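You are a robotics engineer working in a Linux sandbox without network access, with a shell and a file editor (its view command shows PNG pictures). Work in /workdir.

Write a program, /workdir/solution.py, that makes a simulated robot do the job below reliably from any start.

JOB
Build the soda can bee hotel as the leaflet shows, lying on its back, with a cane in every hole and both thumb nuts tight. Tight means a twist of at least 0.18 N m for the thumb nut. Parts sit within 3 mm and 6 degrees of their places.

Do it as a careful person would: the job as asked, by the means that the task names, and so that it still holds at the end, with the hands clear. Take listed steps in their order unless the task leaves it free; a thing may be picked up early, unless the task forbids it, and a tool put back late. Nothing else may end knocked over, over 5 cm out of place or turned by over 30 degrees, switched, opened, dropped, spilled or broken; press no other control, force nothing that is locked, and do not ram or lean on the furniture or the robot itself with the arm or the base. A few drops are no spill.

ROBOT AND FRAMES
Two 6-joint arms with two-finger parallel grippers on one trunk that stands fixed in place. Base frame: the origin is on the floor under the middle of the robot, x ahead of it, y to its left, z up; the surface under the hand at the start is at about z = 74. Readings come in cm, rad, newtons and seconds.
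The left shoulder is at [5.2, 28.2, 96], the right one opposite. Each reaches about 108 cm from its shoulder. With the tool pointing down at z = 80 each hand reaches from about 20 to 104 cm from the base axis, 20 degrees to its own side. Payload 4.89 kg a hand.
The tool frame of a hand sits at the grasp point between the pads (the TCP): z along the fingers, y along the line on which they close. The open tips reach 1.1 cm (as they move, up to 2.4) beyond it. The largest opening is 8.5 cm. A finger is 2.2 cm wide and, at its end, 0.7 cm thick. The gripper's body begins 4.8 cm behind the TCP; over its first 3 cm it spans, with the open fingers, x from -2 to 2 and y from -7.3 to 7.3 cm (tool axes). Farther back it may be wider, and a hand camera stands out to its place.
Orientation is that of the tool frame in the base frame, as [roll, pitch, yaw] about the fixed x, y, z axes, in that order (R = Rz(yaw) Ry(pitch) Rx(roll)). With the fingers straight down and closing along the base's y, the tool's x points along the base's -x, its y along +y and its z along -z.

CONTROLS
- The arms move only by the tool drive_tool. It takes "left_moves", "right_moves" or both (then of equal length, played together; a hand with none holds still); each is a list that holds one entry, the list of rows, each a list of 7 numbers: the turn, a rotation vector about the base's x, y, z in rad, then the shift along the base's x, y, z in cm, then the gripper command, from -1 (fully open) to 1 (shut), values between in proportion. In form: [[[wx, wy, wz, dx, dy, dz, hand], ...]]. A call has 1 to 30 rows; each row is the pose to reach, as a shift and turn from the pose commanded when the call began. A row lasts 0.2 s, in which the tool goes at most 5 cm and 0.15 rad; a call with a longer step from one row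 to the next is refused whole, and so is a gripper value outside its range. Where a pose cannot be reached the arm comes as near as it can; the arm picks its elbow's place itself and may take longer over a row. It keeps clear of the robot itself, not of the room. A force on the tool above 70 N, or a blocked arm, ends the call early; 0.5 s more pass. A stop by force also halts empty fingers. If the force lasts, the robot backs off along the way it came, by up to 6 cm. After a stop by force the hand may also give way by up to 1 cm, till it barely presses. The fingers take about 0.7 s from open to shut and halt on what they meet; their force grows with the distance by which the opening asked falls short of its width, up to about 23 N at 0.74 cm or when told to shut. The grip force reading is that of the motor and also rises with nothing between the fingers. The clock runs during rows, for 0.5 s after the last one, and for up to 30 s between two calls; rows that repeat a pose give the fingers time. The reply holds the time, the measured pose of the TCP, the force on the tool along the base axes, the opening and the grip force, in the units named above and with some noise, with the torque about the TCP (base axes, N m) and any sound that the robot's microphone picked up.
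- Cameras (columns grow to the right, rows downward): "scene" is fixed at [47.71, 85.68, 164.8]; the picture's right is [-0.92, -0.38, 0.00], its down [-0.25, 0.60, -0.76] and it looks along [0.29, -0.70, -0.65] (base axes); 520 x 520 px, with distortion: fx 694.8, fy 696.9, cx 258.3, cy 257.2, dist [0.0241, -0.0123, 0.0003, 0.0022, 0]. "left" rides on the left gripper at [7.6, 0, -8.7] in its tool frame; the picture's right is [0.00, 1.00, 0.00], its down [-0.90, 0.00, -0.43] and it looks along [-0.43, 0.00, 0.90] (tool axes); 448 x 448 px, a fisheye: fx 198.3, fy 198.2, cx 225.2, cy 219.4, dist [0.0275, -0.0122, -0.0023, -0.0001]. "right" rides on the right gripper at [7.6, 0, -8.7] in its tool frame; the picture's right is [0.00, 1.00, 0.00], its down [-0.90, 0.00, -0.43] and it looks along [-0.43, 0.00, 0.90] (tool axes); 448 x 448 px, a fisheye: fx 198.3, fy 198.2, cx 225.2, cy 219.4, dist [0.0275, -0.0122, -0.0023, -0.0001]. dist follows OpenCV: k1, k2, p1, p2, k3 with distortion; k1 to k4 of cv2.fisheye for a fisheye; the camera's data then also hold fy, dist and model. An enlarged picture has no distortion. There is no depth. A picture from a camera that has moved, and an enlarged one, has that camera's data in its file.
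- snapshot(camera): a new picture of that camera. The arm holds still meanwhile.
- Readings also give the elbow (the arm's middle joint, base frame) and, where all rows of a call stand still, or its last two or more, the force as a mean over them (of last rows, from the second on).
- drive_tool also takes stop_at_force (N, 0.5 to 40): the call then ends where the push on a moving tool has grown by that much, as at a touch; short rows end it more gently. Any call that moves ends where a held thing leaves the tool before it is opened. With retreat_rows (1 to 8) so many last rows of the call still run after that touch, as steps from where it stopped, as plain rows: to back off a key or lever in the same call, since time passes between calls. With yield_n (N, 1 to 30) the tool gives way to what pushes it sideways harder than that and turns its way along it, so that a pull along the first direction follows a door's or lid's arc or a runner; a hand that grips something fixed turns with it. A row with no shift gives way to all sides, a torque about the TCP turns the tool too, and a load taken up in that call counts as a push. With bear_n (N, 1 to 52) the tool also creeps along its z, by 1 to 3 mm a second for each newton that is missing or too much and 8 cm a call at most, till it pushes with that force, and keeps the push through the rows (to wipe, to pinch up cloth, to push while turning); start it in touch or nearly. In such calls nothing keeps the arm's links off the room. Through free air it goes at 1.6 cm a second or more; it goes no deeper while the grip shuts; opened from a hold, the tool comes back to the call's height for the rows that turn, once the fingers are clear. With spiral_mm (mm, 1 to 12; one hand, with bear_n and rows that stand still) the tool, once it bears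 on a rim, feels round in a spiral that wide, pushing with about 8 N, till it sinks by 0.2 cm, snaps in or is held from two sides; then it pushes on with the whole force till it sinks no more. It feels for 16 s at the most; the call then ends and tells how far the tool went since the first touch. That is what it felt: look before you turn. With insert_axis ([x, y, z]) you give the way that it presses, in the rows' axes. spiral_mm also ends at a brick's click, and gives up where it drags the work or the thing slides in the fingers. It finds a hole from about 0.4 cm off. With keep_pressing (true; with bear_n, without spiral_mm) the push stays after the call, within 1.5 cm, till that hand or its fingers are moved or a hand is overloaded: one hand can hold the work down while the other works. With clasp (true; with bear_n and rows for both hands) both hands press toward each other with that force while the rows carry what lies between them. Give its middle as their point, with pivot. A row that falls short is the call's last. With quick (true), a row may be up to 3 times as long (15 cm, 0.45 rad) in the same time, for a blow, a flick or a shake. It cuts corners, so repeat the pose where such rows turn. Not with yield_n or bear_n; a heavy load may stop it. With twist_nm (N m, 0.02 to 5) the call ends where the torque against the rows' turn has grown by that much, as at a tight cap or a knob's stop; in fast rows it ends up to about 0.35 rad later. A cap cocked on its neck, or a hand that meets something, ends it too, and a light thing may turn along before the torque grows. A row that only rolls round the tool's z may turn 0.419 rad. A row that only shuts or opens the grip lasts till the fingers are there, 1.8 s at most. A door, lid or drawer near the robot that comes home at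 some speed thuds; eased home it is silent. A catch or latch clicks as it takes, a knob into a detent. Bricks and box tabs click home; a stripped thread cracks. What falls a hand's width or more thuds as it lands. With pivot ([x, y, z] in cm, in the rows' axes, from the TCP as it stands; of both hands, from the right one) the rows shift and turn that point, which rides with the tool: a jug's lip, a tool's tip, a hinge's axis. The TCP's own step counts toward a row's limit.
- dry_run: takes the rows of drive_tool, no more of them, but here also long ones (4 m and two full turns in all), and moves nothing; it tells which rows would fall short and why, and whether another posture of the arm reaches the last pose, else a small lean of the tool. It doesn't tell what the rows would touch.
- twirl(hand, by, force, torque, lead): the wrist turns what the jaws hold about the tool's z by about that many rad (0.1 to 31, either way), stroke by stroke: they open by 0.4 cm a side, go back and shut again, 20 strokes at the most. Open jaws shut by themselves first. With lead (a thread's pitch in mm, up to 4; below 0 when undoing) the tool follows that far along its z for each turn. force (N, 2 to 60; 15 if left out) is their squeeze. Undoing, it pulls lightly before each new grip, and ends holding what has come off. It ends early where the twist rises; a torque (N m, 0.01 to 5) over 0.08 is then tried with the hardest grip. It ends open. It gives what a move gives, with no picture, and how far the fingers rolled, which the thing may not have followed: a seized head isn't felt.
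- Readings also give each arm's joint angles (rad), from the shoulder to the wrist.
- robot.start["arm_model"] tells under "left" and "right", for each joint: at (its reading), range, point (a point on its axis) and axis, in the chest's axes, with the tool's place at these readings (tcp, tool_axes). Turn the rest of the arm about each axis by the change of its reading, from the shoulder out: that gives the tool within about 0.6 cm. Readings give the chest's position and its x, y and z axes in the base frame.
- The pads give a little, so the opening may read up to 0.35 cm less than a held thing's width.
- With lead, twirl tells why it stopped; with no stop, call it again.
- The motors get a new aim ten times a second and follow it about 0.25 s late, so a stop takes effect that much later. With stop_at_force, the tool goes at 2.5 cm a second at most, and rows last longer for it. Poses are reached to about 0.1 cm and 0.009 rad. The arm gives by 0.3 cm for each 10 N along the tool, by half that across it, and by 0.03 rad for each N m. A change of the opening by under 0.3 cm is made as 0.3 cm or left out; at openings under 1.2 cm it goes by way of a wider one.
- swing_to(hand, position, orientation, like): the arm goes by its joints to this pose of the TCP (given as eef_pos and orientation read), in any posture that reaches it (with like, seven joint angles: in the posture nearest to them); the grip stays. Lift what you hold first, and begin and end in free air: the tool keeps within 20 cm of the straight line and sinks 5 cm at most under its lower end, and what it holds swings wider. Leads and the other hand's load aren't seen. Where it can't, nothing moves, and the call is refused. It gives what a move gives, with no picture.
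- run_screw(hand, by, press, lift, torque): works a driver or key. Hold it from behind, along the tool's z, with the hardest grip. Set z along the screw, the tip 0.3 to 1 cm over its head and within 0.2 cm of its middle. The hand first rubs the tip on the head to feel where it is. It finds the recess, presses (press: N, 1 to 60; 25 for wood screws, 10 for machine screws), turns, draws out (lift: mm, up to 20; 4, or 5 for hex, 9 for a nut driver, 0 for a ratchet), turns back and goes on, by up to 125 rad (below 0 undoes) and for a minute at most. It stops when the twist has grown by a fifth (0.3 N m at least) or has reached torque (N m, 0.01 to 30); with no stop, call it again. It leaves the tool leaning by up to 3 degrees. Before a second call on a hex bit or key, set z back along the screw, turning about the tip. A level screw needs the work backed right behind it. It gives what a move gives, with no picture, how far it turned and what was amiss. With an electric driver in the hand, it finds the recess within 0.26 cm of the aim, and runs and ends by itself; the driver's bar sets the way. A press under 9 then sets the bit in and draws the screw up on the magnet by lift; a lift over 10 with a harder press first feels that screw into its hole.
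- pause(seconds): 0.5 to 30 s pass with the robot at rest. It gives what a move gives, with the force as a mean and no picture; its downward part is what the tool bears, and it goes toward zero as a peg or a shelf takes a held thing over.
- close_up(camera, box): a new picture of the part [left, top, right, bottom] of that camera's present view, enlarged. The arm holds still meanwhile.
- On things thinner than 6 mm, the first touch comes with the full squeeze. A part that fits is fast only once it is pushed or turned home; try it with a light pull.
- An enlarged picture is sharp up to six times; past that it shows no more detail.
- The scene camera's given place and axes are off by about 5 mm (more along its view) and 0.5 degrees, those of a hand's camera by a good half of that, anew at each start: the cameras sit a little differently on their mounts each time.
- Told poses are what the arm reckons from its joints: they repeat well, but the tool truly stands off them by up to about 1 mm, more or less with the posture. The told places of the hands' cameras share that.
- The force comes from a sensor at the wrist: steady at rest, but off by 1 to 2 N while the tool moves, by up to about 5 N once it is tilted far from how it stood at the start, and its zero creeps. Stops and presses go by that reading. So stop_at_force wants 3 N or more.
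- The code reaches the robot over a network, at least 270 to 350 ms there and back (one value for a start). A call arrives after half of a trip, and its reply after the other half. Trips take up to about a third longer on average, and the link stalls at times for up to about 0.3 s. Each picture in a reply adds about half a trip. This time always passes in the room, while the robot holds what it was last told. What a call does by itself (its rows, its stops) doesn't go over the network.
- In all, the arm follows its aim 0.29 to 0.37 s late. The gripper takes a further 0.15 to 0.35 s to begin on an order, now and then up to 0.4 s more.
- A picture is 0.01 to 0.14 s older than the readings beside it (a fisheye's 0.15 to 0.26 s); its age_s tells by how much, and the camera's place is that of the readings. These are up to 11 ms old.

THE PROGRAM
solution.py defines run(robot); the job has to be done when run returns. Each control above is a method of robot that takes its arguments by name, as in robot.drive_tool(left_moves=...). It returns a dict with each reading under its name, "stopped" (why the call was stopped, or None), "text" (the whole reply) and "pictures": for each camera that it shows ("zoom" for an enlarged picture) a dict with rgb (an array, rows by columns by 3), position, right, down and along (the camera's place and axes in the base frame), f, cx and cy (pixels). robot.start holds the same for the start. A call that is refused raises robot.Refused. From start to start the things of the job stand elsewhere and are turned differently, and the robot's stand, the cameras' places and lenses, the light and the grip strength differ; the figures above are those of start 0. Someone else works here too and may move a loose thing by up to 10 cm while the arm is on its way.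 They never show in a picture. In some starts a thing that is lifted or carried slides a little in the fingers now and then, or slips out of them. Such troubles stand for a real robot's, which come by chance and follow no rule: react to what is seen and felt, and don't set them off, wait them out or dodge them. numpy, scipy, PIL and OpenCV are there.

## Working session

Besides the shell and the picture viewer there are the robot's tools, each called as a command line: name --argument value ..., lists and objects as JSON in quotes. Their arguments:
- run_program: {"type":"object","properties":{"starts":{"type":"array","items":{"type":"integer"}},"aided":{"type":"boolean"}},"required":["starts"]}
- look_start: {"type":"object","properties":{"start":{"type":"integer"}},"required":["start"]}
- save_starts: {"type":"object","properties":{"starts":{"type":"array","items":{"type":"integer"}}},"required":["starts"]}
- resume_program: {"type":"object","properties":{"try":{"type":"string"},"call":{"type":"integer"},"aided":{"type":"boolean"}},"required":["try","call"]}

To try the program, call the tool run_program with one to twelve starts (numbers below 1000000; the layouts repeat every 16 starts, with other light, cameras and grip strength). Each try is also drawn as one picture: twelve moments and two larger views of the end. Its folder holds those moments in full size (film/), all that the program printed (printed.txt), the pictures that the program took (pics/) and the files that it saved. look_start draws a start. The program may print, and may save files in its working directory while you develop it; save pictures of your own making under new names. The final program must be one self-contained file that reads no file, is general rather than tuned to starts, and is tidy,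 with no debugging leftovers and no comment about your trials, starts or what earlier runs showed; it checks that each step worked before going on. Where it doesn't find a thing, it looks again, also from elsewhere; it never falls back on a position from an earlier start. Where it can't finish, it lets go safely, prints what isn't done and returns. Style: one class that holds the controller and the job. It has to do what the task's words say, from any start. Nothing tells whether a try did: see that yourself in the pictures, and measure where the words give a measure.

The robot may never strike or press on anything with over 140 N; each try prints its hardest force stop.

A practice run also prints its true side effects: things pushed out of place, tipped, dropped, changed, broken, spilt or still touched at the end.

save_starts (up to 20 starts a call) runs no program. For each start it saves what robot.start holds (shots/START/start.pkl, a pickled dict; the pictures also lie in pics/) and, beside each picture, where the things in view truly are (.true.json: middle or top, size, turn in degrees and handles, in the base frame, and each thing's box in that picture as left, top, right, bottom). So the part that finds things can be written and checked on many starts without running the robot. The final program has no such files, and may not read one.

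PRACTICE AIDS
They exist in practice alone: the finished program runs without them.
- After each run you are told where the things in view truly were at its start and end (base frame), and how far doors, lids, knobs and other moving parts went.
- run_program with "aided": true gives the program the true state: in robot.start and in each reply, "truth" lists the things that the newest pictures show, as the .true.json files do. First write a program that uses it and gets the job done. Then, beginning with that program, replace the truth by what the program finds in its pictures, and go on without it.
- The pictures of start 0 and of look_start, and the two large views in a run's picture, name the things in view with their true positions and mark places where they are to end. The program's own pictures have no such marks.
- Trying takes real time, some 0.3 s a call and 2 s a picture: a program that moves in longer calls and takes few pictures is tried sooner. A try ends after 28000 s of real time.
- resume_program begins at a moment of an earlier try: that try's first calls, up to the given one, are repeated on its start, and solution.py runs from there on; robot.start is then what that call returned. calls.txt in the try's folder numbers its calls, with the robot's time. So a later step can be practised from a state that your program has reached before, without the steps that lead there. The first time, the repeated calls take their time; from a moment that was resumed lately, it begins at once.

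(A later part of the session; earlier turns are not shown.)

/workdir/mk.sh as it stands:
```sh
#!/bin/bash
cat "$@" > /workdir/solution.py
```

```bash
cd /workdir; ./mk.sh src/*.py; mkdir -p bak/src_031; cp src/*.py bak/src_031/; cp solution.py bak/solution_031.py; python -m py_compile solution.py && echo ok; awk 'length>120' solution.py | wc -l; python -m pyflakes solution.py 2>&1 | head; grep -n "while \|open(\|pickle\|truth" solution.py | head -20; diff bak/solution_026.py solution.py
```

```text
ok
0
python3.13: No module named pyflakes
405:        while speeds.sum() < needed:
418:        while poses:
420:            while poses and len(rows) < 30 and norm(rotvec(last[:3, :3] @ base[:3, :3].T)) < 2.9:
813:        """For bodies given by their points: how well they cover the stray colour while they rest on something."""
877:        """Searches the table for these things, from other places again while one is missing."""
1075:        while thing.parent is not None and thing.parent not in HANDS:
1248:        """Presses lightly while the roof board's low corner slides into the slot and on to its end, then rights
11c11
< from scipy.spatial import ConvexHull
---
> from scipy.spatial import ConvexHull, KDTree
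24a25
> CRAMPED = 17                               # the cost of a plan that would not go without a bump
238,239c239,241
<         [circle(0, 0, 1.38, 1.36, 42), circle(0, 0, 1.4, 0.38, 20), circle(0, 0, 0.4, 1.36, 28)],
<         [prism(disc(0, 0, 1.36), 0.4, 1.38)],
---
>         [circle(0, 0, 1.38, 1.36, 42), circle(0, 0, 1.4, 0.38, 20), circle(0, 0, 0.4, 1.36, 28),
>          circle(0, 0, 0.02, 0.77, 28), circle(0, 0, 0, 0.38, 20)],
>         [prism(disc(0, 0, 1.36), 0.4, 1.38), prism(disc(0, 0, 0.77), 0.02, 0.5)],
321a324,329
> # How a fallen thumb nut can rest: upright, on its head, or on its rim facing any way.
> NUT_RESTS = np.vstack([frame(axes=rot([[0, 0, 0], [np.pi, 0, 0]])), spins(12) @ frame(axes=rot([0, np.pi / 2, 0]))])
> # Ways to swing it about the middle of its head: the hand's poses before and after, all around.
> NUT_SWINGS = np.array([[spins(24) @ frame(axes=rot([0, turn, 0])) @ grasp_ring(2.7, 1, lean, -0.37)
>                         for turn in (0, swing)] for lean, swing in ((-1.0, -np.pi / 2), (0.57, np.pi / 2), (0, 0))])
> 
937c945
<         elif shape.turns > 2:
---
>         elif shape.turns > 2 and tilt_of(thing.local, -1) * shape.radius > 0.35:
962,963c970,975
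<         pictures, fits = self.circle_over(hand, part, ((-2.0, 5), (0, 3), (2.0, 5))), []
<         for part.local in (part.local, part.local @ MODELS[part.kind].twin):
---
>         pictures, shape = self.circle_over(hand, part, ((-2.0, 5), (0, 3), (2.0, 5))), MODELS[part.kind]
>         poses, fits = [part.local, part.local @ shape.twin], []
>         if part.kind == "thumb nut":
>             middle = carry(self.guesses(part, pictures, 1)[0], shape.middle)
>             poses += list(frame(middle) @ NUT_RESTS @ frame(-shape.middle))
>         for part.local in poses:
965c977
<                 share = self.fit(part, pictures, slack * np.repeat([0.15, 0.15 / MODELS[part.kind].radius], 3))
---
>                 share = self.fit(part, pictures, slack * np.repeat([0.15, 0.15 / shape.radius], 3))
1084c1096,1098
<         if self.move(hand, above, pace=0.5, stop_at_force=8) or not self.spot(hand, part, 0.15):
---
>         if self.move(hand, above, pace=0.5, stop_at_force=8):
>             raise RuntimeError(f"the way to the {part.kind} is blocked")
>         if not self.spot(hand, part, 0.15):
1103c1117,1140
<     def pick_up(self, step):
---
>     def draw_clear(self, part):
>         """Draws a part into the open under the tips of the shut fingers; tells whether there was room to."""
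>         pose, shape, obstacles = self.pose(part), MODELS[part.kind], self.obstacles(part)
>         body, middle = self.points([part]), carry(pose, shape.middle)
>         fence = KDTree(obstacles[obstacles[:, 2] > body[:, 2].min() + 0.5, :2])
>         paths = np.linspace(0, 1, 6)[:, None] * np.c_[disc(0, 0, 6, 24), np.zeros(24)][:, None]
>         room = fence.query((paths[:, :, None] + body)[..., :2])[0].min(-1).clip(0, 4)
>         path = middle + paths[np.argmax((np.log(room + 0.1) - self.beyond_bench(middle + paths).clip(0)).sum(1))]
>         poses = frame(path)[:, None, None] @ [grasp_ring(0, 24, lean, 0.6) for lean in (0, -0.4, 0.4)]
>         costs = self.crowding_cost(poses, 0, obstacles) + tilt_of(poses, -1)
>         costs = np.array([(costs + self.reach_cost(hand, poses)).max(0) for hand in HANDS])
>         if costs.min() > CRAMPED:
>             return False
>         side, lean, turn = np.unravel_index(costs.argmin(), costs.shape)
>         hand, start = HANDS[side], poses[0, lean, turn]
>         self.set_grip(0, hand)
>         self.travel(hand, self.aloft(hand, flat(z=4) @ start))
>         self.move(hand, flat(z=-0.6) @ start, pace=0.3, stop_at_force=4)
>         if norm((self.tool(hand) - start)[:3, 3]) < 2.5:
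>             self.move(hand, frame(path[-1] - middle) @ self.tool(hand), pace=0.3, bear_n=6, insert_axis=[0, 0, -1])
>         self.rise(hand, 4)
>         return True
> 
>     def pick_up(self, step, plan):
1105c1142,1143
<         plan = self.plan(part, self.pose(step.on) @ step.seat)
---
>         if step.attempt and plan.cost > CRAMPED and part.kind in ("face plate", "thumb nut") and self.draw_clear(part):
>             raise RuntimeError(f"the {part.kind} lay too close to other things to be taken")
1130a1169,1202
>     def clearing(self, hand, obstacles):
>         """The place on the bench, in a hand's easy reach, that is farthest from all obstacles."""
>         places = self.cell_places()[::3, ::3].reshape(-1, 3)
>         room = np.minimum(KDTree(obstacles[:, :2]).query(places[:, :2])[0], 6 - 3 * self.beyond_bench(places))
>         return places[np.argmax(room - (norm((places - self.arms[hand].base)[:, :2], axis=1) - 78).clip(0))]
> 
>     def turn_over(self, step):
>         """Sets a nut that lies on its head or its rim down in a clearing, a quarter turn nearer to upright
>         if there is room to take it so."""
>         nut, way = step.part, HANDLING[step.kind]
>         pose, obstacles = self.pose(nut), self.obstacles(nut)
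>         swings = flat(*carry(pose, (0, 0, 0.9)), np.arctan2(pose[1, 2], pose[0, 2])) @ NUT_SWINGS
>         grasps = inv(pose) @ swings[:, 0]
>         costs = np.max([self.crowding_cost(flat(z=z) @ swings[:, 0], way.opening, obstacles) for z in (0, 3, 6)], 0)
>         costs = np.array([costs + self.reach_cost(hand, swings[:, 0]) for hand in HANDS])
>         best = np.unravel_index(np.argmin(costs + 12 * tilt_of(swings[:, 1] @ inv(grasps))), costs.shape)
>         hand, swing = HANDS[best[0]], best[1]
>         self.pick_up(step, SimpleNamespace(cost=costs[best], hand=hand, flip=np.eye(4), grasp=grasps[best[1:]]))
>         places = flat(*self.clearing(hand, obstacles)) @ NUT_SWINGS[swing]
>         lowest = carry(places[1, 0], np.vstack([finger_tips(way.width), carry(nut.local, MODELS[nut.kind].points)]))
>         places = flat(z=TABLE - lowest[:, 2].min()) @ places
>         costs = self.crowding_cost(flat(z=0.5) @ places, way.opening, obstacles) + self.reach_cost(hand, places)
>         place = places[1, costs.sum(0).argmin()]
>         self.travel(hand, self.aloft(hand, place))
>         self.check_load(hand)
>         self.move(hand, flat(z=1) @ place, pace=0.5, stop_at_force=6)
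>         if self.move(hand, place, pace=0.1, stop_at_force=4):
>             self.rise(hand, 0.1)
>         self.attach(nut, None)
>         self.jaws(hand, way.opening)
>         self.rise(hand, 4)
>         if self.inspect(nut) < SEEN:
>             raise RuntimeError("the thumb nut is not where it was set down")
> 
1294c1366,1369
<                 self.pick_up(step)
---
>                 for _ in range(3):
>                     if nut and tilt_of(self.pose(part)) > 1.0:
>                         self.turn_over(step)
>                 self.pick_up(step, self.plan(part, self.pose(step.on) @ step.seat))
1383c1458
<         for attempt in range(6):
---
>         for step.attempt in range(7):
1385c1460
<                 if attempt:
---
>                 if step.attempt:
```

run_program --starts '[53,54,55,56,57,58,59,60,61,62,63,64]' --aided false

```text
start 53: the program ran to its end; ended at 1039 s after 502 calls; force stops 0; side effects: none; picture: runs/031_start53/film.png
truly, at the start (base frame, cm): back board middle [84.6, -3.9, 80.2], turned -96.0 degrees; lined can sleeve middle [70.7, 12.3, 78.2], turned -60.0 degrees; drilled face plate middle [68.7, -27.3, 74.6], turned -24.0 degrees; roof board middle [82.1, -25.4, 79.9], turned -77.0 degrees; roof board middle [86.9, -24.2, 79.9], turned -77.0 degrees; bamboo cane middle [83.6, 23.0, 79.7], turned -79.0 degrees; bamboo cane middle [84.3, 19.6, 79.7], turned -79.0 degrees; bamboo cane middle [85.0, 16.1, 79.7], turned -79.0 degrees; bamboo cane middle [85.7, 12.7, 79.7], turned -79.0 degrees; bamboo cane middle [87.9, 22.1, 79.7], turned -79.0 degrees; bamboo cane middle [88.6, 18.6, 79.7], turned -79.0 degrees; bamboo cane middle [89.3, 15.2, 79.7], turned -79.0 degrees; thumb nut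 middle [64.2, -11.9, 74.7], turned 145.0 degrees; thumb nut middle [63.3, -4.2, 74.7], turned -25.0 degrees; address label middle [69.5, -46.5, 81.5], turned -90.0 degrees; label feeder middle [72.1, -46.5, 77.7], turned -90.0 degrees
truly, at the end (base frame, cm): back board middle [78.7, -6.8, 80.2], turned -88.0 degrees; lined can sleeve middle [74.7, -6.9, 79.7], turned -28.0 degrees; drilled face plate middle [74.7, -6.9, 84.6], turned 92.0 degrees; roof board middle [81.9, -11.2, 80.9], turned 47.0 degrees; roof board middle [81.6, -2.3, 80.9], turned -43.0 degrees; bamboo cane middle [74.8, -6.9, 81.1], turned -46.0 degrees; bamboo cane middle [74.8, -8.7, 81.1], turned -120.0 degrees; bamboo cane middle [76.3, -7.7, 81.1], turned -71.0 degrees; bamboo cane middle [76.2, -6.1, 81.1], turned -164.0 degrees; bamboo cane middle [74.6, -5.2, 81.1], turned -104.0 degrees; bamboo cane middle [73.3, -6.1, 81.1], turned -44.0 degrees; bamboo cane middle [73.3, -7.8, 81.1], turned -44.0 degrees; thumb nut middle [74.6, -2.2, 85.9], turned 159.0 degrees; thumb nut middle [74.8, -11.8, 85.9], turned -32.0 degrees; address label middle [69.5, -46.5, 81.5], turned -90.0 degrees; label feeder middle [72.1, -46.5, 77.7], turned -90.0 degrees
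the face plate is not where it was
the face plate lay too close to other things to be taken
thumb nut tightened to 0.33 N m
thumb nut tightened to 0.30 N m
the bee hotel is built

start 54: the program ran to its end; ended at 920 s after 447 calls; force stops 0; side effects: none; picture: runs/031_start54/film.png
truly, at the start (base frame, cm): back board middle [84.5, -0.1, 80.2], turned -93.0 degrees; lined can sleeve middle [72.2, 19.0, 78.2], turned 143.0 degrees; drilled face plate middle [76.7, -18.1, 74.6], turned -99.0 degrees; roof board middle [88.1, -23.4, 79.9], turned -81.0 degrees; roof board middle [93.1, -22.7, 79.9], turned -81.0 degrees; bamboo cane middle [83.2, 27.0, 79.7], turned -97.0 degrees; bamboo cane middle [82.8, 23.5, 79.7], turned -97.0 degrees; bamboo cane middle [82.3, 20.1, 79.7], turned -97.0 degrees; bamboo cane middle [81.9, 16.6, 79.7], turned -97.0 degrees; bamboo cane middle [87.0, 24.8, 79.7], turned -97.0 degrees; bamboo cane middle [86.5, 21.3, 79.7], turned -97.0 degrees; bamboo cane middle [86.1, 17.8, 79.7], turned -97.0 degrees; thumb nut middle [74.0, -29.1, 74.7], turned -57.0 degrees; thumb nut middle [68.2, -6.6, 74.7], turned 11.0 degrees; cane holder middle [84.5, 21.5, 75.5], turned -97.0 degrees; address label middle [74.5, -41.5, 81.5], turned -90.0 degrees
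truly, at the end (base frame, cm): back board middle [77.4, -3.9, 80.2], turned -84.0 degrees; lined can sleeve middle [73.4, -4.3, 79.7], turned 103.0 degrees; drilled face plate middle [73.5, -4.2, 84.6], turned -84.0 degrees; roof board middle [80.9, -8.0, 80.9], turned 51.0 degrees; roof board middle [80.0, 0.8, 80.9], turned -39.0 degrees; bamboo cane middle [73.5, -4.2, 81.1], turned -159.0 degrees; bamboo cane middle [73.6, -5.9, 81.1], turned -116.0 degrees; bamboo cane middle [75.0, -4.9, 81.1], turned 170.0 degrees; bamboo cane middle [74.9, -3.2, 81.1], turned -174.0 degrees; bamboo cane middle [73.2, -2.5, 81.1], turned -100.0 degrees; bamboo cane middle [71.9, -3.5, 81.1], turned -42.0 degrees; bamboo cane middle [72.1, -5.3, 81.1], turned -54.0 degrees; thumb nut middle [73.9, -9.0, 85.9], turned 4.0 degrees; thumb nut middle [73.0, 0.5, 85.9], turned 19.0 degrees; address label middle [74.5, -41.5, 81.5], turned -90.0 degrees; label feeder middle [77.1, -41.5, 77.7], turned -90.0 degrees
thumb nut tightened to 0.36 N m
thumb nut tightened to 0.34 N m
the bee hotel is built

start 55: the program ran to its end; ended at 907 s after 446 calls; force stops 0; side effects: none; picture: runs/031_start55/film.png
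truly, at the start (base frame, cm): back board middle [84.1, 1.3, 80.2], turned -93.0 degrees; lined can sleeve middle [67.0, 10.2, 78.2], turned -103.0 degrees; drilled face plate middle [73.4, -16.7, 74.6], turned -85.0 degrees; roof board middle [83.2, -20.4, 79.9], turned -70.0 degrees; roof board middle [87.9, -18.6, 79.9], turned -70.0 degrees; bamboo cane middle [75.0, 26.6, 79.7], turned -69.0 degrees; bamboo cane middle [76.2, 23.3, 79.7], turned -69.0 degrees; bamboo cane middle [77.5, 20.0, 79.7], turned -69.0 degrees; bamboo cane middle [78.7, 16.8, 79.7], turned -69.0 degrees; bamboo cane middle [79.3, 26.4, 79.7], turned -69.0 degrees; bamboo cane middle [80.6, 23.1, 79.7], turned -69.0 degrees; bamboo cane middle [81.9, 19.8, 79.7], turned -69.0 degrees; thumb nut middle [64.9, -26.5, 74.7], turned -98.0 degrees; thumb nut middle [67.2, 0.0, 74.7], turned -158.0 degrees; cane holder middle [78.7, 22.4, 75.5], turned -69.0 degrees; address label middle [69.5, -41.5, 81.5], turned -90.0 degrees
truly, at the end (base frame, cm): back board middle [78.4, -4.8, 80.2], turned -107.0 degrees; lined can sleeve middle [74.6, -3.6, 79.7], turned -89.0 degrees; drilled face plate middle [74.5, -3.5, 84.6], turned -107.0 degrees; roof board middle [80.0, -9.9, 80.9], turned 28.0 degrees; roof board middle [82.6, -1.4, 80.9], turned -62.0 degrees; bamboo cane middle [74.6, -3.5, 81.1], turned -64.0 degrees; bamboo cane middle [74.0, -5.2, 81.1], turned 26.0 degrees; bamboo cane middle [75.6, -4.8, 81.1], turned -91.0 degrees; bamboo cane middle [76.2, -3.3, 81.1], turned 164.0 degrees; bamboo cane middle [75.0, -1.9, 81.1], turned -138.0 degrees; bamboo cane middle [73.3, -2.2, 81.1], turned -63.0 degrees; bamboo cane middle [72.9, -3.9, 81.1], turned -49.0 degrees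; thumb nut middle [75.9, 1.0, 85.9], turned -99.0 degrees; thumb nut middle [73.2, -8.2, 85.9], turned -169.0 degrees; address label middle [69.5, -41.5, 81.5], turned -90.0 degrees; label feeder middle [72.1, -41.5, 77.7], turned -90.0 degrees
thumb nut tightened to 0.34 N m
thumb nut tightened to 0.37 N m
the bee hotel is built

start 56: the program ran to its end; ended at 943 s after 465 calls; force stops 0; side effects: none; picture: runs/031_start56/film.png
truly, at the start (base frame, cm): back board middle [85.4, -2.8, 80.2], turned -89.0 degrees; lined can sleeve middle [71.2, -7.1, 78.2], turned -94.0 degrees; drilled face plate middle [71.5, -20.9, 74.6], turned 38.0 degrees; roof board middle [84.5, -25.6, 79.9], turned -107.0 degrees; roof board middle [89.3, -27.0, 79.9], turned -107.0 degrees; bamboo cane middle [85.2, 20.6, 79.7], turned -88.0 degrees; bamboo cane middle [85.3, 17.1, 79.7], turned -88.0 degrees; bamboo cane middle [85.4, 13.6, 79.7], turned -88.0 degrees; bamboo cane middle [85.6, 10.1, 79.7], turned -88.0 degrees; bamboo cane middle [89.2, 19.0, 79.7], turned -88.0 degrees; bamboo cane middle [89.4, 15.5, 79.7], turned -88.0 degrees; bamboo cane middle [89.5, 12.0, 79.7], turned -88.0 degrees; thumb nut middle [61.7, -15.2, 74.7], turned -90.0 degrees; thumb nut middle [79.6, -36.6, 74.7], turned 163.0 degrees; address label middle [69.5, -46.5, 81.5], turned -90.0 degrees; cane holder middle [87.4, 15.4, 75.5], turned -88.0 degrees
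truly, at the end (base frame, cm): back board middle [80.0, -6.3, 80.2], turned -84.0 degrees; lined can sleeve middle [76.0, -6.6, 79.7], turned -118.0 degrees; drilled face plate middle [76.1, -6.7, 84.6], turned 96.0 degrees; roof board middle [83.5, -10.4, 80.9], turned -129.0 degrees; roof board middle [82.6, -1.5, 80.9], turned 141.0 degrees; bamboo cane middle [76.0, -6.7, 81.1], turned -40.0 degrees; bamboo cane middle [76.3, -8.4, 81.1], turned -115.0 degrees; bamboo cane middle [77.8, -7.5, 81.1], turned -145.0 degrees; bamboo cane middle [77.6, -5.7, 81.1], turned -175.0 degrees; bamboo cane middle [76.0, -5.0, 81.1], turned -115.0 degrees; bamboo cane middle [74.6, -5.9, 81.1], turned -40.0 degrees; bamboo cane middle [74.8, -7.7, 81.1], turned -41.0 degrees; thumb nut middle [76.5, -11.4, 85.9], turned -134.0 degrees; thumb nut middle [75.6, -1.9, 85.9], turned 123.0 degrees; address label middle [69.5, -46.5, 81.5], turned -90.0 degrees; label feeder middle [72.1, -46.5, 77.7], turned -90.0 degrees
thumb nut tightened to 0.30 N m
thumb nut tightened to 0.33 N m
the bee hotel is built

start 57: the program ran to its end; ended at 857 s after 436 calls; force stops 0; side effects: none; picture: runs/031_start57/film.png
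truly, at the start (base frame, cm): back board middle [73.3, -2.0, 80.2], turned 26.0 degrees; lined can sleeve middle [63.0, -16.6, 78.2], turned -26.0 degrees; drilled face plate middle [88.4, -27.8, 74.6], turned 120.0 degrees; roof board middle [92.6, -18.8, 79.9], turned -32.0 degrees; roof board middle [95.3, -14.5, 79.9], turned -32.0 degrees; bamboo cane middle [58.0, 19.4, 79.7], turned -43.0 degrees; bamboo cane middle [60.6, 17.0, 79.7], turned -43.0 degrees; bamboo cane middle [63.2, 14.6, 79.7], turned -43.0 degrees; bamboo cane middle [65.7, 12.2, 79.7], turned -43.0 degrees; bamboo cane middle [62.0, 21.1, 79.7], turned -43.0 degrees; bamboo cane middle [64.6, 18.7, 79.7], turned -43.0 degrees; bamboo cane middle [67.2, 16.4, 79.7], turned -43.0 degrees; thumb nut middle [75.5, -21.3, 74.7], turned -124.0 degrees; thumb nut middle [80.8, -33.0, 74.7], turned 141.0 degrees; cane holder middle [63.3, 17.3, 75.5], turned -43.0 degrees; bee hotel leaflet middle [91.1, 14.9, 87.3], turned -41.0 degrees
truly, at the end (base frame, cm): back board middle [73.4, -1.6, 80.2], turned 23.0 degrees; lined can sleeve middle [75.0, -5.3, 79.7], turned -32.0 degrees; drilled face plate middle [75.0, -5.3, 84.6], turned -156.0 degrees; roof board middle [76.3, 2.9, 80.9], turned -21.0 degrees; roof board middle [68.1, -0.6, 80.9], turned 69.0 degrees; bamboo cane middle [75.0, -5.3, 81.1], turned -37.0 degrees; bamboo cane middle [76.6, -4.6, 81.1], turned -8.0 degrees; bamboo cane middle [75.3, -3.6, 81.1], turned -80.0 degrees; bamboo cane middle [73.7, -4.3, 81.1], turned -67.0 degrees; bamboo cane middle [73.5, -5.9, 81.1], turned -8.0 degrees; bamboo cane middle [74.8, -7.1, 81.1], turned 67.0 degrees; bamboo cane middle [76.4, -6.3, 81.1], turned 68.0 degrees;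 thumb nut middle [70.6, -7.2, 85.9], turned -125.0 degrees; thumb nut middle [79.4, -3.4, 85.9], turned 137.0 degrees; cane holder middle [63.3, 17.3, 75.5], turned -43.0 degrees
thumb nut tightened to 0.36 N m
thumb nut tightened to 0.33 N m
the bee hotel is built

start 58: the program ran to its end; ended at 941 s after 444 calls; force stops 0; side effects: none; picture: runs/031_start58/film.png
truly, at the start (base frame, cm): back board middle [76.3, -3.5, 80.2], turned -177.0 degrees; lined can sleeve middle [65.6, 17.9, 78.2], turned -111.0 degrees; drilled face plate middle [69.7, -22.7, 74.6], turned -162.0 degrees; roof board middle [86.3, -25.7, 79.9], turned -80.0 degrees; roof board middle [91.2, -24.8, 79.9], turned -80.0 degrees; bamboo cane middle [73.2, 21.2, 79.7], turned -65.0 degrees; bamboo cane middle [74.7, 18.0, 79.7], turned -65.0 degrees; bamboo cane middle [76.2, 14.8, 79.7], turned -65.0 degrees; bamboo cane middle [77.6, 11.7, 79.7], turned -65.0 degrees; bamboo cane middle [77.6, 21.3, 79.7], turned -65.0 degrees; bamboo cane middle [79.1, 18.1, 79.7], turned -65.0 degrees; bamboo cane middle [80.5, 14.9, 79.7], turned -65.0 degrees; thumb nut middle [62.8, -9.1, 74.7], turned 116.0 degrees; thumb nut middle [69.5, -33.8, 74.7], turned -11.0 degrees; address label middle [69.5, -46.5, 81.5], turned -90.0 degrees; label feeder middle [72.1, -46.5, 77.7], turned -90.0 degrees
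truly, at the end (base frame, cm): back board middle [76.8, -2.9, 80.2], turned -180.0 degrees; lined can sleeve middle [76.7, 1.1, 79.7], turned -126.0 degrees; drilled face plate middle [76.7, 1.1, 84.6], turned -180.0 degrees; roof board middle [72.4, -5.9, 80.9], turned -44.0 degrees; roof board middle [81.3, -5.9, 80.9], turned 45.0 degrees; bamboo cane middle [76.7, 1.1, 81.1], turned -46.0 degrees; bamboo cane middle [75.0, 1.1, 81.1], turned -30.0 degrees; bamboo cane middle [75.9, -0.5, 81.1], turned -73.0 degrees; bamboo cane middle [77.6, -0.4, 81.1], turned 34.0 degrees; bamboo cane middle [78.4, 1.0, 81.1], turned -60.0 degrees; bamboo cane middle [77.8, 2.6, 81.1], turned -121.0 degrees; bamboo cane middle [75.9, 2.6, 81.1], turned -119.0 degrees; thumb nut middle [72.0, 1.1, 85.9], turned 106.0 degrees; thumb nut middle [81.6, 1.1, 85.9], turned 97.0 degrees; address label middle [69.5, -46.5, 81.5], turned -90.0 degrees; label feeder middle [72.1, -46.5, 77.7], turned -90.0 degrees
thumb nut tightened to 0.34 N m
thumb nut tightened to 0.33 N m
the bee hotel is built

start 59: the program ran to its end; ended at 993 s after 489 calls; force stops 0; side effects: none; picture: runs/031_start59/film.png
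truly, at the start (base frame, cm): back board middle [84.6, 8.8, 80.2], turned -87.0 degrees; lined can sleeve middle [67.4, 10.6, 78.2], turned 41.0 degrees; drilled face plate middle [73.8, -14.7, 74.6], turned 23.0 degrees; roof board middle [86.2, -13.4, 79.9], turned -82.0 degrees; roof board middle [91.2, -12.7, 79.9], turned -82.0 degrees; bamboo cane middle [83.4, 33.7, 79.7], turned -86.0 degrees; bamboo cane middle [83.6, 30.2, 79.7], turned -86.0 degrees; bamboo cane middle [83.9, 26.7, 79.7], turned -86.0 degrees; bamboo cane middle [84.2, 23.2, 79.7], turned -86.0 degrees; bamboo cane middle [87.5, 32.2, 79.7], turned -86.0 degrees; bamboo cane middle [87.8, 28.8, 79.7], turned -86.0 degrees; bamboo cane middle [88.0, 25.3, 79.7], turned -86.0 degrees; thumb nut middle [68.0, -26.3, 74.7], turned -98.0 degrees; thumb nut middle [66.0, -1.2, 74.7], turned -94.0 degrees; address label middle [69.5, -36.5, 81.5], turned -90.0 degrees; label feeder middle [72.1, -36.5, 77.7], turned -90.0 degrees
truly, at the end (base frame, cm): back board middle [76.0, -1.4, 80.2], turned -81.0 degrees; lined can sleeve middle [72.0, -1.9, 79.7], turned 6.0 degrees; drilled face plate middle [72.1, -1.9, 84.6], turned -81.0 degrees; roof board middle [79.8, -5.3, 80.9], turned -126.0 degrees; roof board middle [78.4, 3.5, 80.9], turned 144.0 degrees; bamboo cane middle [72.1, -1.8, 81.1], turned -38.0 degrees; bamboo cane middle [72.4, -3.6, 81.1], turned -112.0 degrees; bamboo cane middle [73.7, -2.6, 81.1], turned -157.0 degrees; bamboo cane middle [73.5, -0.9, 81.1], turned -171.0 degrees; bamboo cane middle [71.8, -0.2, 81.1], turned -127.0 degrees; bamboo cane middle [70.6, -1.3, 81.1], turned -36.0 degrees; bamboo cane middle [70.8, -2.9, 81.1], turned -51.0 degrees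; thumb nut middle [71.4, 2.8, 85.9], turned -66.0 degrees; thumb nut middle [72.8, -6.7, 85.9], turned -99.0 degrees; address label middle [69.5, -36.5, 81.5], turned -90.0 degrees; label feeder middle [72.1, -36.5, 77.7], turned -90.0 degrees
the thumb nut has slipped out
thumb nut tightened to 0.31 N m
thumb nut tightened to 0.30 N m
the bee hotel is built

start 60: the program ran to its end; ended at 1086 s after 511 calls; force stops 0; side effects: none; picture: runs/031_start60/film.png
truly, at the start (base frame, cm): back board middle [84.1, 4.6, 80.2], turned -89.0 degrees; lined can sleeve middle [67.3, 18.9, 78.2], turned 95.0 degrees; drilled face plate middle [70.6, -26.9, 74.6], turned 9.0 degrees; roof board middle [78.8, -12.4, 79.9], turned -127.0 degrees; roof board middle [82.8, -15.4, 79.9], turned -127.0 degrees; bamboo cane middle [78.2, 27.9, 79.7], turned -77.0 degrees; bamboo cane middle [79.0, 24.5, 79.7], turned -77.0 degrees; bamboo cane middle [79.8, 21.1, 79.7], turned -77.0 degrees; bamboo cane middle [80.6, 17.7, 79.7], turned -77.0 degrees; bamboo cane middle [82.5, 27.1, 79.7], turned -77.0 degrees; bamboo cane middle [83.3, 23.7, 79.7], turned -77.0 degrees; bamboo cane middle [84.1, 20.3, 79.7], turned -77.0 degrees; thumb nut middle [63.2, -8.5, 74.7], turned -62.0 degrees; thumb nut middle [68.3, 2.0, 74.7], turned -73.0 degrees; address label middle [69.5, -41.5, 81.5], turned -90.0 degrees; board holder middle [80.8, -13.9, 75.2], turned -127.0 degrees
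truly, at the end (base frame, cm): back board middle [74.2, 1.1, 80.2], turned -84.0 degrees; lined can sleeve middle [70.2, 0.7, 79.7], turned 123.0 degrees; drilled face plate middle [70.1, 0.7, 84.6], turned -84.0 degrees; roof board middle [77.6, -3.0, 80.9], turned -129.0 degrees; roof board middle [76.7, 5.9, 80.9], turned 141.0 degrees; bamboo cane middle [70.2, 0.7, 81.1], turned -41.0 degrees; bamboo cane middle [70.4, -1.1, 81.1], turned -115.0 degrees; bamboo cane middle [71.7, 0.0, 81.1], turned -70.0 degrees; bamboo cane middle [71.6, 1.7, 81.1], turned -175.0 degrees; bamboo cane middle [70.0, 2.4, 81.1], turned -99.0 degrees; bamboo cane middle [68.6, 1.3, 81.1], turned -40.0 degrees; bamboo cane middle [68.8, -0.3, 81.1], turned -39.0 degrees; thumb nut middle [69.7, 5.5, 85.9], turned -46.0 degrees; thumb nut middle [70.7, -4.1, 85.9], turned -94.0 degrees; address label middle [69.5, -41.5, 81.5], turned -90.0 degrees; label feeder middle [72.1, -41.5, 77.7], turned -90.0 degrees
the can sleeve has slipped out
the way to the can sleeve's seat is blocked
the thumb nut is not where it was
thumb nut tightened to 0.36 N m
thumb nut tightened to 0.32 N m
the bee hotel is built

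start 61: the program ran to its end; ended at 891 s after 449 calls; force stops 0; side effects: none; picture: runs/031_start61/film.png
truly, at the start (base frame, cm): back board middle [79.9, -3.9, 80.2], turned -13.0 degrees; lined can sleeve middle [71.0, 23.1, 78.2], turned 68.0 degrees; drilled face plate middle [76.1, -24.8, 74.6], turned -84.0 degrees; roof board middle [83.7, -26.8, 79.9], turned -92.0 degrees; roof board middle [88.7, -26.9, 79.9], turned -92.0 degrees; bamboo cane middle [81.2, 24.1, 79.7], turned -96.0 degrees; bamboo cane middle [80.9, 20.6, 79.7], turned -96.0 degrees; bamboo cane middle [80.5, 17.1, 79.7], turned -96.0 degrees; bamboo cane middle [80.2, 13.6, 79.7], turned -96.0 degrees; bamboo cane middle [85.0, 22.0, 79.7], turned -96.0 degrees; bamboo cane middle [84.7, 18.5, 79.7], turned -96.0 degrees; bamboo cane middle [84.3, 15.0, 79.7], turned -96.0 degrees; thumb nut middle [66.0, -27.6, 74.7], turned 158.0 degrees; thumb nut middle [63.1, -1.6, 74.7], turned 72.0 degrees; address label middle [69.5, -46.5, 81.5], turned -90.0 degrees; label feeder middle [72.1, -46.5, 77.7], turned -90.0 degrees
truly, at the end (base frame, cm): back board middle [77.5, -5.0, 80.2], turned -16.0 degrees; lined can sleeve middle [76.4, -8.8, 79.7], turned 36.0 degrees; drilled face plate middle [76.4, -8.9, 84.6], turned -15.0 degrees; roof board middle [82.6, -3.3, 80.9], turned 119.0 degrees; roof board middle [74.0, -0.9, 80.9], turned -151.0 degrees; bamboo cane middle [78.1, -9.3, 81.1], turned -45.0 degrees; bamboo cane middle [77.6, -7.7, 81.1], turned -120.0 degrees; bamboo cane middle [74.8, -8.4, 81.1], turned -45.0 degrees; bamboo cane middle [75.2, -10.1, 81.1], turned 13.0 degrees; bamboo cane middle [76.8, -10.5, 81.1], turned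 -18.0 degrees; thumb nut middle [71.8, -7.6, 85.9], turned 149.0 degrees; thumb nut middle [81.0, -10.2, 85.9], turned 44.0 degrees; address label middle [69.5, -46.5, 81.5], turned -90.0 degrees; label feeder middle [72.1, -46.5, 77.7], turned -90.0 degrees
thumb nut tightened to 0.30 N m
thumb nut tightened to 0.33 N m
the bee hotel is built

start 62: the program ran to its end; ended at 998 s after 498 calls; force stops 0; side effects: none; picture: runs/031_start62/film.png
truly, at the start (base frame, cm): back board middle [81.0, 1.9, 80.2], turned -93.0 degrees; lined can sleeve middle [65.3, 2.8, 78.2], turned 114.0 degrees; drilled face plate middle [73.3, -19.6, 74.6], turned -83.0 degrees; roof board middle [82.4, -17.1, 79.9], turned -88.0 degrees; roof board middle [87.4, -17.0, 79.9], turned -88.0 degrees; bamboo cane middle [75.1, 28.2, 79.7], turned -114.0 degrees; bamboo cane middle [73.6, 25.0, 79.7], turned -114.0 degrees; bamboo cane middle [72.2, 21.8, 79.7], turned -114.0 degrees; bamboo cane middle [70.8, 18.6, 79.7], turned -114.0 degrees; bamboo cane middle [78.0, 24.9, 79.7], turned -114.0 degrees; bamboo cane middle [76.6, 21.7, 79.7], turned -114.0 degrees; bamboo cane middle [75.2, 18.5, 79.7], turned -114.0 degrees; thumb nut middle [65.2, -12.2, 74.7], turned -169.0 degrees; thumb nut middle [67.1, -5.1, 74.7], turned 53.0 degrees; address label middle [69.5, -41.5, 81.5], turned -90.0 degrees; label feeder middle [72.1, -41.5, 77.7], turned -90.0 degrees
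truly, at the end (base frame, cm): back board middle [75.9, -1.8, 80.2], turned -96.0 degrees; lined can sleeve middle [71.9, -1.4, 79.7], turned 139.0 degrees; drilled face plate middle [71.9, -1.5, 84.6], turned -96.0 degrees; roof board middle [78.5, -6.5, 80.9], turned -141.0 degrees; roof board middle [79.4, 2.3, 80.9], turned 129.0 degrees; bamboo cane middle [71.9, -1.5, 81.1], turned -172.0 degrees; bamboo cane middle [71.7, -3.2, 81.1], turned -82.0 degrees; bamboo cane middle [73.3, -2.5, 81.1], turned 159.0 degrees; bamboo cane middle [73.5, -0.7, 81.1], turned 144.0 degrees; bamboo cane middle [72.1, 0.2, 81.1], turned 116.0 degrees; bamboo cane middle [70.5, -0.5, 81.1], turned -170.0 degrees; bamboo cane middle [70.4, -2.1, 81.1], turned -126.0 degrees; thumb nut middle [72.4, 3.3, 85.9], turned -173.0 degrees; thumb nut middle [71.5, -6.2, 85.9], turned 35.0 degrees; address label middle [69.5, -41.5, 81.5], turned -90.0 degrees; label feeder middle [72.1, -41.5, 77.7], turned -90.0 degrees
thumb nut tightened to 0.41 N m
thumb nut tightened to 0.30 N m
the bee hotel is built

start 63: the program ran to its end; ended at 956 s after 453 calls; force stops 0; side effects: none; picture: runs/031_start63/film.png
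truly, at the start (base frame, cm): back board middle [81.5, 1.2, 80.2], turned 77.0 degrees; lined can sleeve middle [76.2, 22.5, 78.2], turned -169.0 degrees; drilled face plate middle [65.6, -18.2, 74.6], turned 88.0 degrees; roof board middle [84.8, -19.5, 79.9], turned -73.0 degrees; roof board middle [89.6, -18.0, 79.9], turned -73.0 degrees; bamboo cane middle [85.5, 27.4, 79.7], turned -90.0 degrees; bamboo cane middle [85.5, 23.9, 79.7], turned -90.0 degrees; bamboo cane middle [85.5, 20.4, 79.7], turned -90.0 degrees; bamboo cane middle [85.5, 16.9, 79.7], turned -90.0 degrees; bamboo cane middle [89.5, 25.6, 79.7], turned -90.0 degrees; bamboo cane middle [89.5, 22.1, 79.7], turned -90.0 degrees; bamboo cane middle [89.5, 18.6, 79.7], turned -90.0 degrees; thumb nut middle [71.9, -30.0, 74.7], turned 38.0 degrees; thumb nut middle [67.4, -5.7, 74.7], turned -11.0 degrees; address label middle [69.5, -41.5, 81.5], turned -90.0 degrees; cane holder middle [87.5, 22.1, 75.5], turned -90.0 degrees
truly, at the end (base frame, cm): back board middle [75.3, -2.1, 80.2], turned 85.0 degrees; lined can sleeve middle [79.2, -2.4, 79.7], turned 126.0 degrees; drilled face plate middle [79.3, -2.4, 84.6], turned 85.0 degrees; roof board middle [72.6, 2.6, 80.9], turned 40.0 degrees; roof board middle [71.8, -6.3, 80.9], turned -50.0 degrees; bamboo cane middle [79.3, -2.3, 81.1], turned -50.0 degrees; bamboo cane middle [79.4, -0.7, 81.1], turned -126.0 degrees; bamboo cane middle [77.9, -1.5, 81.1], turned -49.0 degrees; bamboo cane middle [77.7, -3.1, 81.1], turned -49.0 degrees; bamboo cane middle [79.1, -4.2, 81.1], turned -95.0 degrees; bamboo cane middle [80.7, -3.4, 81.1], turned -79.0 degrees; bamboo cane middle [80.8, -1.7, 81.1], turned -139.0 degrees; thumb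 nut middle [79.6, 2.3, 85.9], turned -37.0 degrees; thumb nut middle [78.8, -7.2, 85.9], turned 7.0 degrees; address label middle [69.5, -41.5, 81.5], turned -90.0 degrees; label feeder middle [72.1, -41.5, 77.7], turned -90.0 degrees
thumb nut tightened to 0.34 N m
thumb nut tightened to 0.38 N m
the bee hotel is built

start 64: the program ran to its end; ended at 934 s after 451 calls; force stops 0; side effects: none; picture: runs/031_start64/film.png
truly, at the start (base frame, cm): back board middle [80.1, 1.0, 80.2], turned 110.0 degrees; lined can sleeve middle [64.8, 26.3, 78.2], turned 141.0 degrees; drilled face plate middle [70.4, -22.8, 74.6], turned -89.0 degrees; roof board middle [87.3, -22.7, 79.9], turned -69.0 degrees; roof board middle [92.0, -20.9, 79.9], turned -69.0 degrees; bamboo cane middle [78.8, 28.4, 79.7], turned -105.0 degrees; bamboo cane middle [77.9, 25.0, 79.7], turned -105.0 degrees; bamboo cane middle [77.0, 21.6, 79.7], turned -105.0 degrees; bamboo cane middle [76.0, 18.3, 79.7], turned -105.0 degrees; bamboo cane middle [82.2, 25.6, 79.7], turned -105.0 degrees; bamboo cane middle [81.3, 22.2, 79.7], turned -105.0 degrees; bamboo cane middle [80.4, 18.9, 79.7], turned -105.0 degrees; thumb nut middle [79.7, -30.9, 74.7], turned -84.0 degrees; thumb nut middle [62.7, -1.6, 74.7], turned 56.0 degrees; address label middle [69.5, -41.5, 81.5], turned -90.0 degrees; cane holder middle [79.4, 22.8, 75.5], turned -105.0 degrees
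truly, at the end (base frame, cm): back board middle [77.5, -0.6, 80.2], turned 109.0 degrees; lined can sleeve middle [81.4, 0.8, 79.7], turned 102.0 degrees; drilled face plate middle [81.3, 0.8, 84.6], turned -71.0 degrees; roof board middle [73.2, 2.6, 80.9], turned 64.0 degrees; roof board middle [76.1, -5.8, 80.9], turned -26.0 degrees; bamboo cane middle [81.3, 0.8, 81.1], turned 169.0 degrees; bamboo cane middle [80.7, 2.3, 81.1], turned 139.0 degrees; bamboo cane middle [79.7, 1.1, 81.1], turned -161.0 degrees; bamboo cane middle [80.2, -0.5, 81.1], turned -86.0 degrees; bamboo cane middle [81.9, -0.8, 81.1], turned 155.0 degrees; bamboo cane middle [83.0, 0.4, 81.1], turned -177.0 degrees; bamboo cane middle [82.5, 2.0, 81.1], turned 154.0 degrees; thumb nut middle [82.9, -3.8, 85.9], turned -87.0 degrees; thumb nut middle [79.7, 5.3, 85.9], turned 62.0 degrees; address label middle [69.5, -41.5, 81.5], turned -90.0 degrees; label feeder middle [72.1, -41.5, 77.7], turned -90.0 degrees
thumb nut tightened to 0.32 N m
thumb nut tightened to 0.40 N m
the bee hotel is built
```

```bash
cd /workdir; cmp solution.py bak/solution_031.py && echo same; ls runs/031_start61 runs/031_start61/film; for s in 53 59 60 61; do echo == $s; cat runs/031_start$s/printed.txt; done
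```

```text
same
runs/031_start61:
calls.txt
film
film.png
pics
printed.txt
solution.py

runs/031_start61/film:
00_0s.png
01_29s.png
02_75s.png
03_111s.png
04_147s.png
05_215s.png
06_274s.png
07_390s.png
08_487s.png
09_603s.png
10_829s.png
11_891s.png
== 53
the face plate is not where it was
the face plate lay too close to other things to be taken
thumb nut tightened to 0.33 N m
thumb nut tightened to 0.30 N m
the bee hotel is built
== 59
the thumb nut has slipped out
thumb nut tightened to 0.31 N m
thumb nut tightened to 0.30 N m
the bee hotel is built
== 60
the can sleeve has slipped out
the way to the can sleeve's seat is blocked
the thumb nut is not where it was
thumb nut tightened to 0.36 N m
thumb nut tightened to 0.32 N m
the bee hotel is built
== 61
thumb nut tightened to 0.30 N m
thumb nut tightened to 0.33 N m
the bee hotel is built
```

View /workdir/runs/031_start61/film.png

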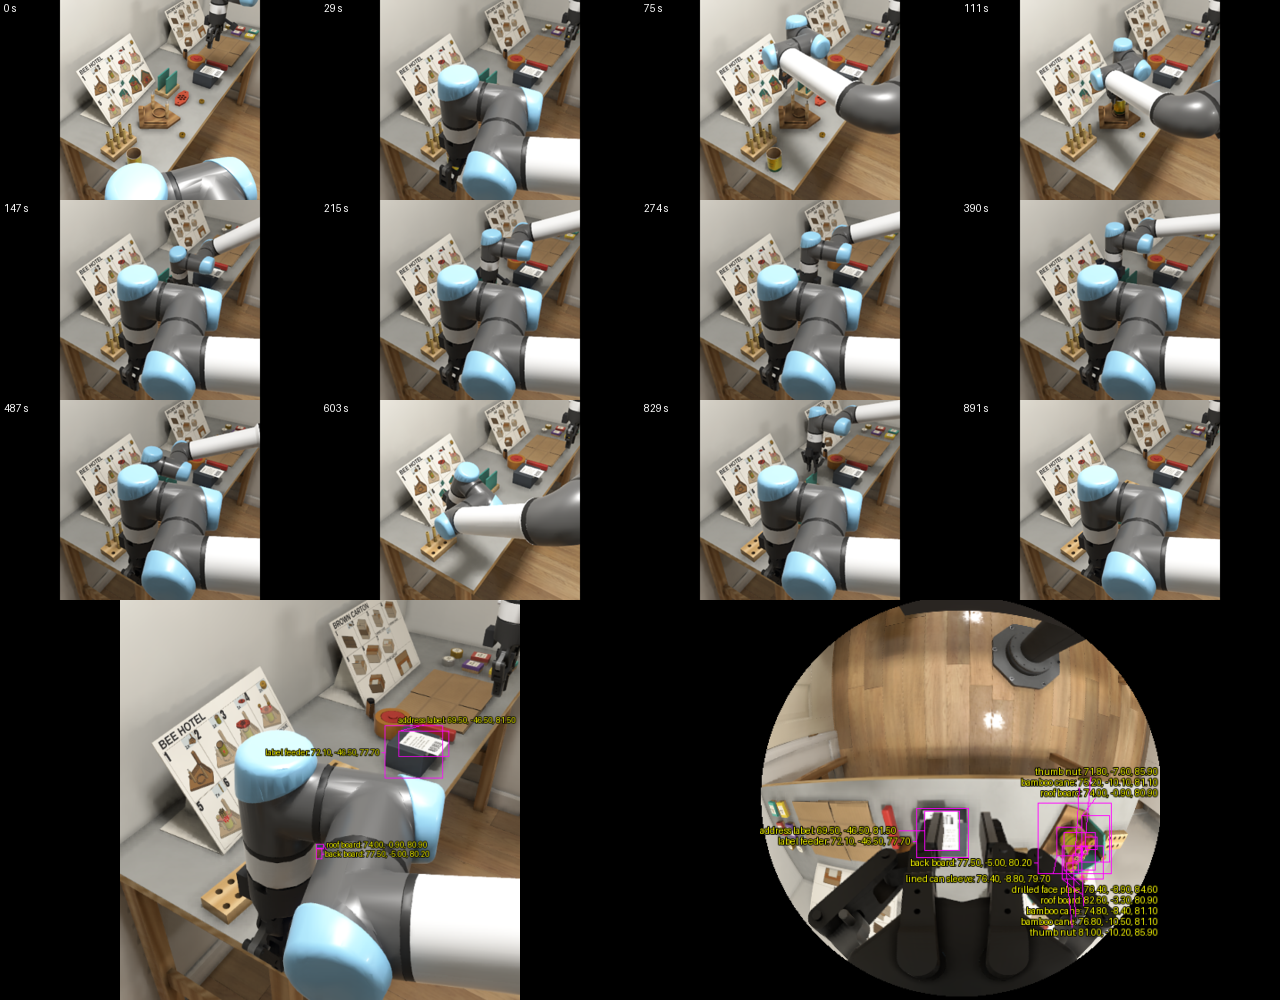

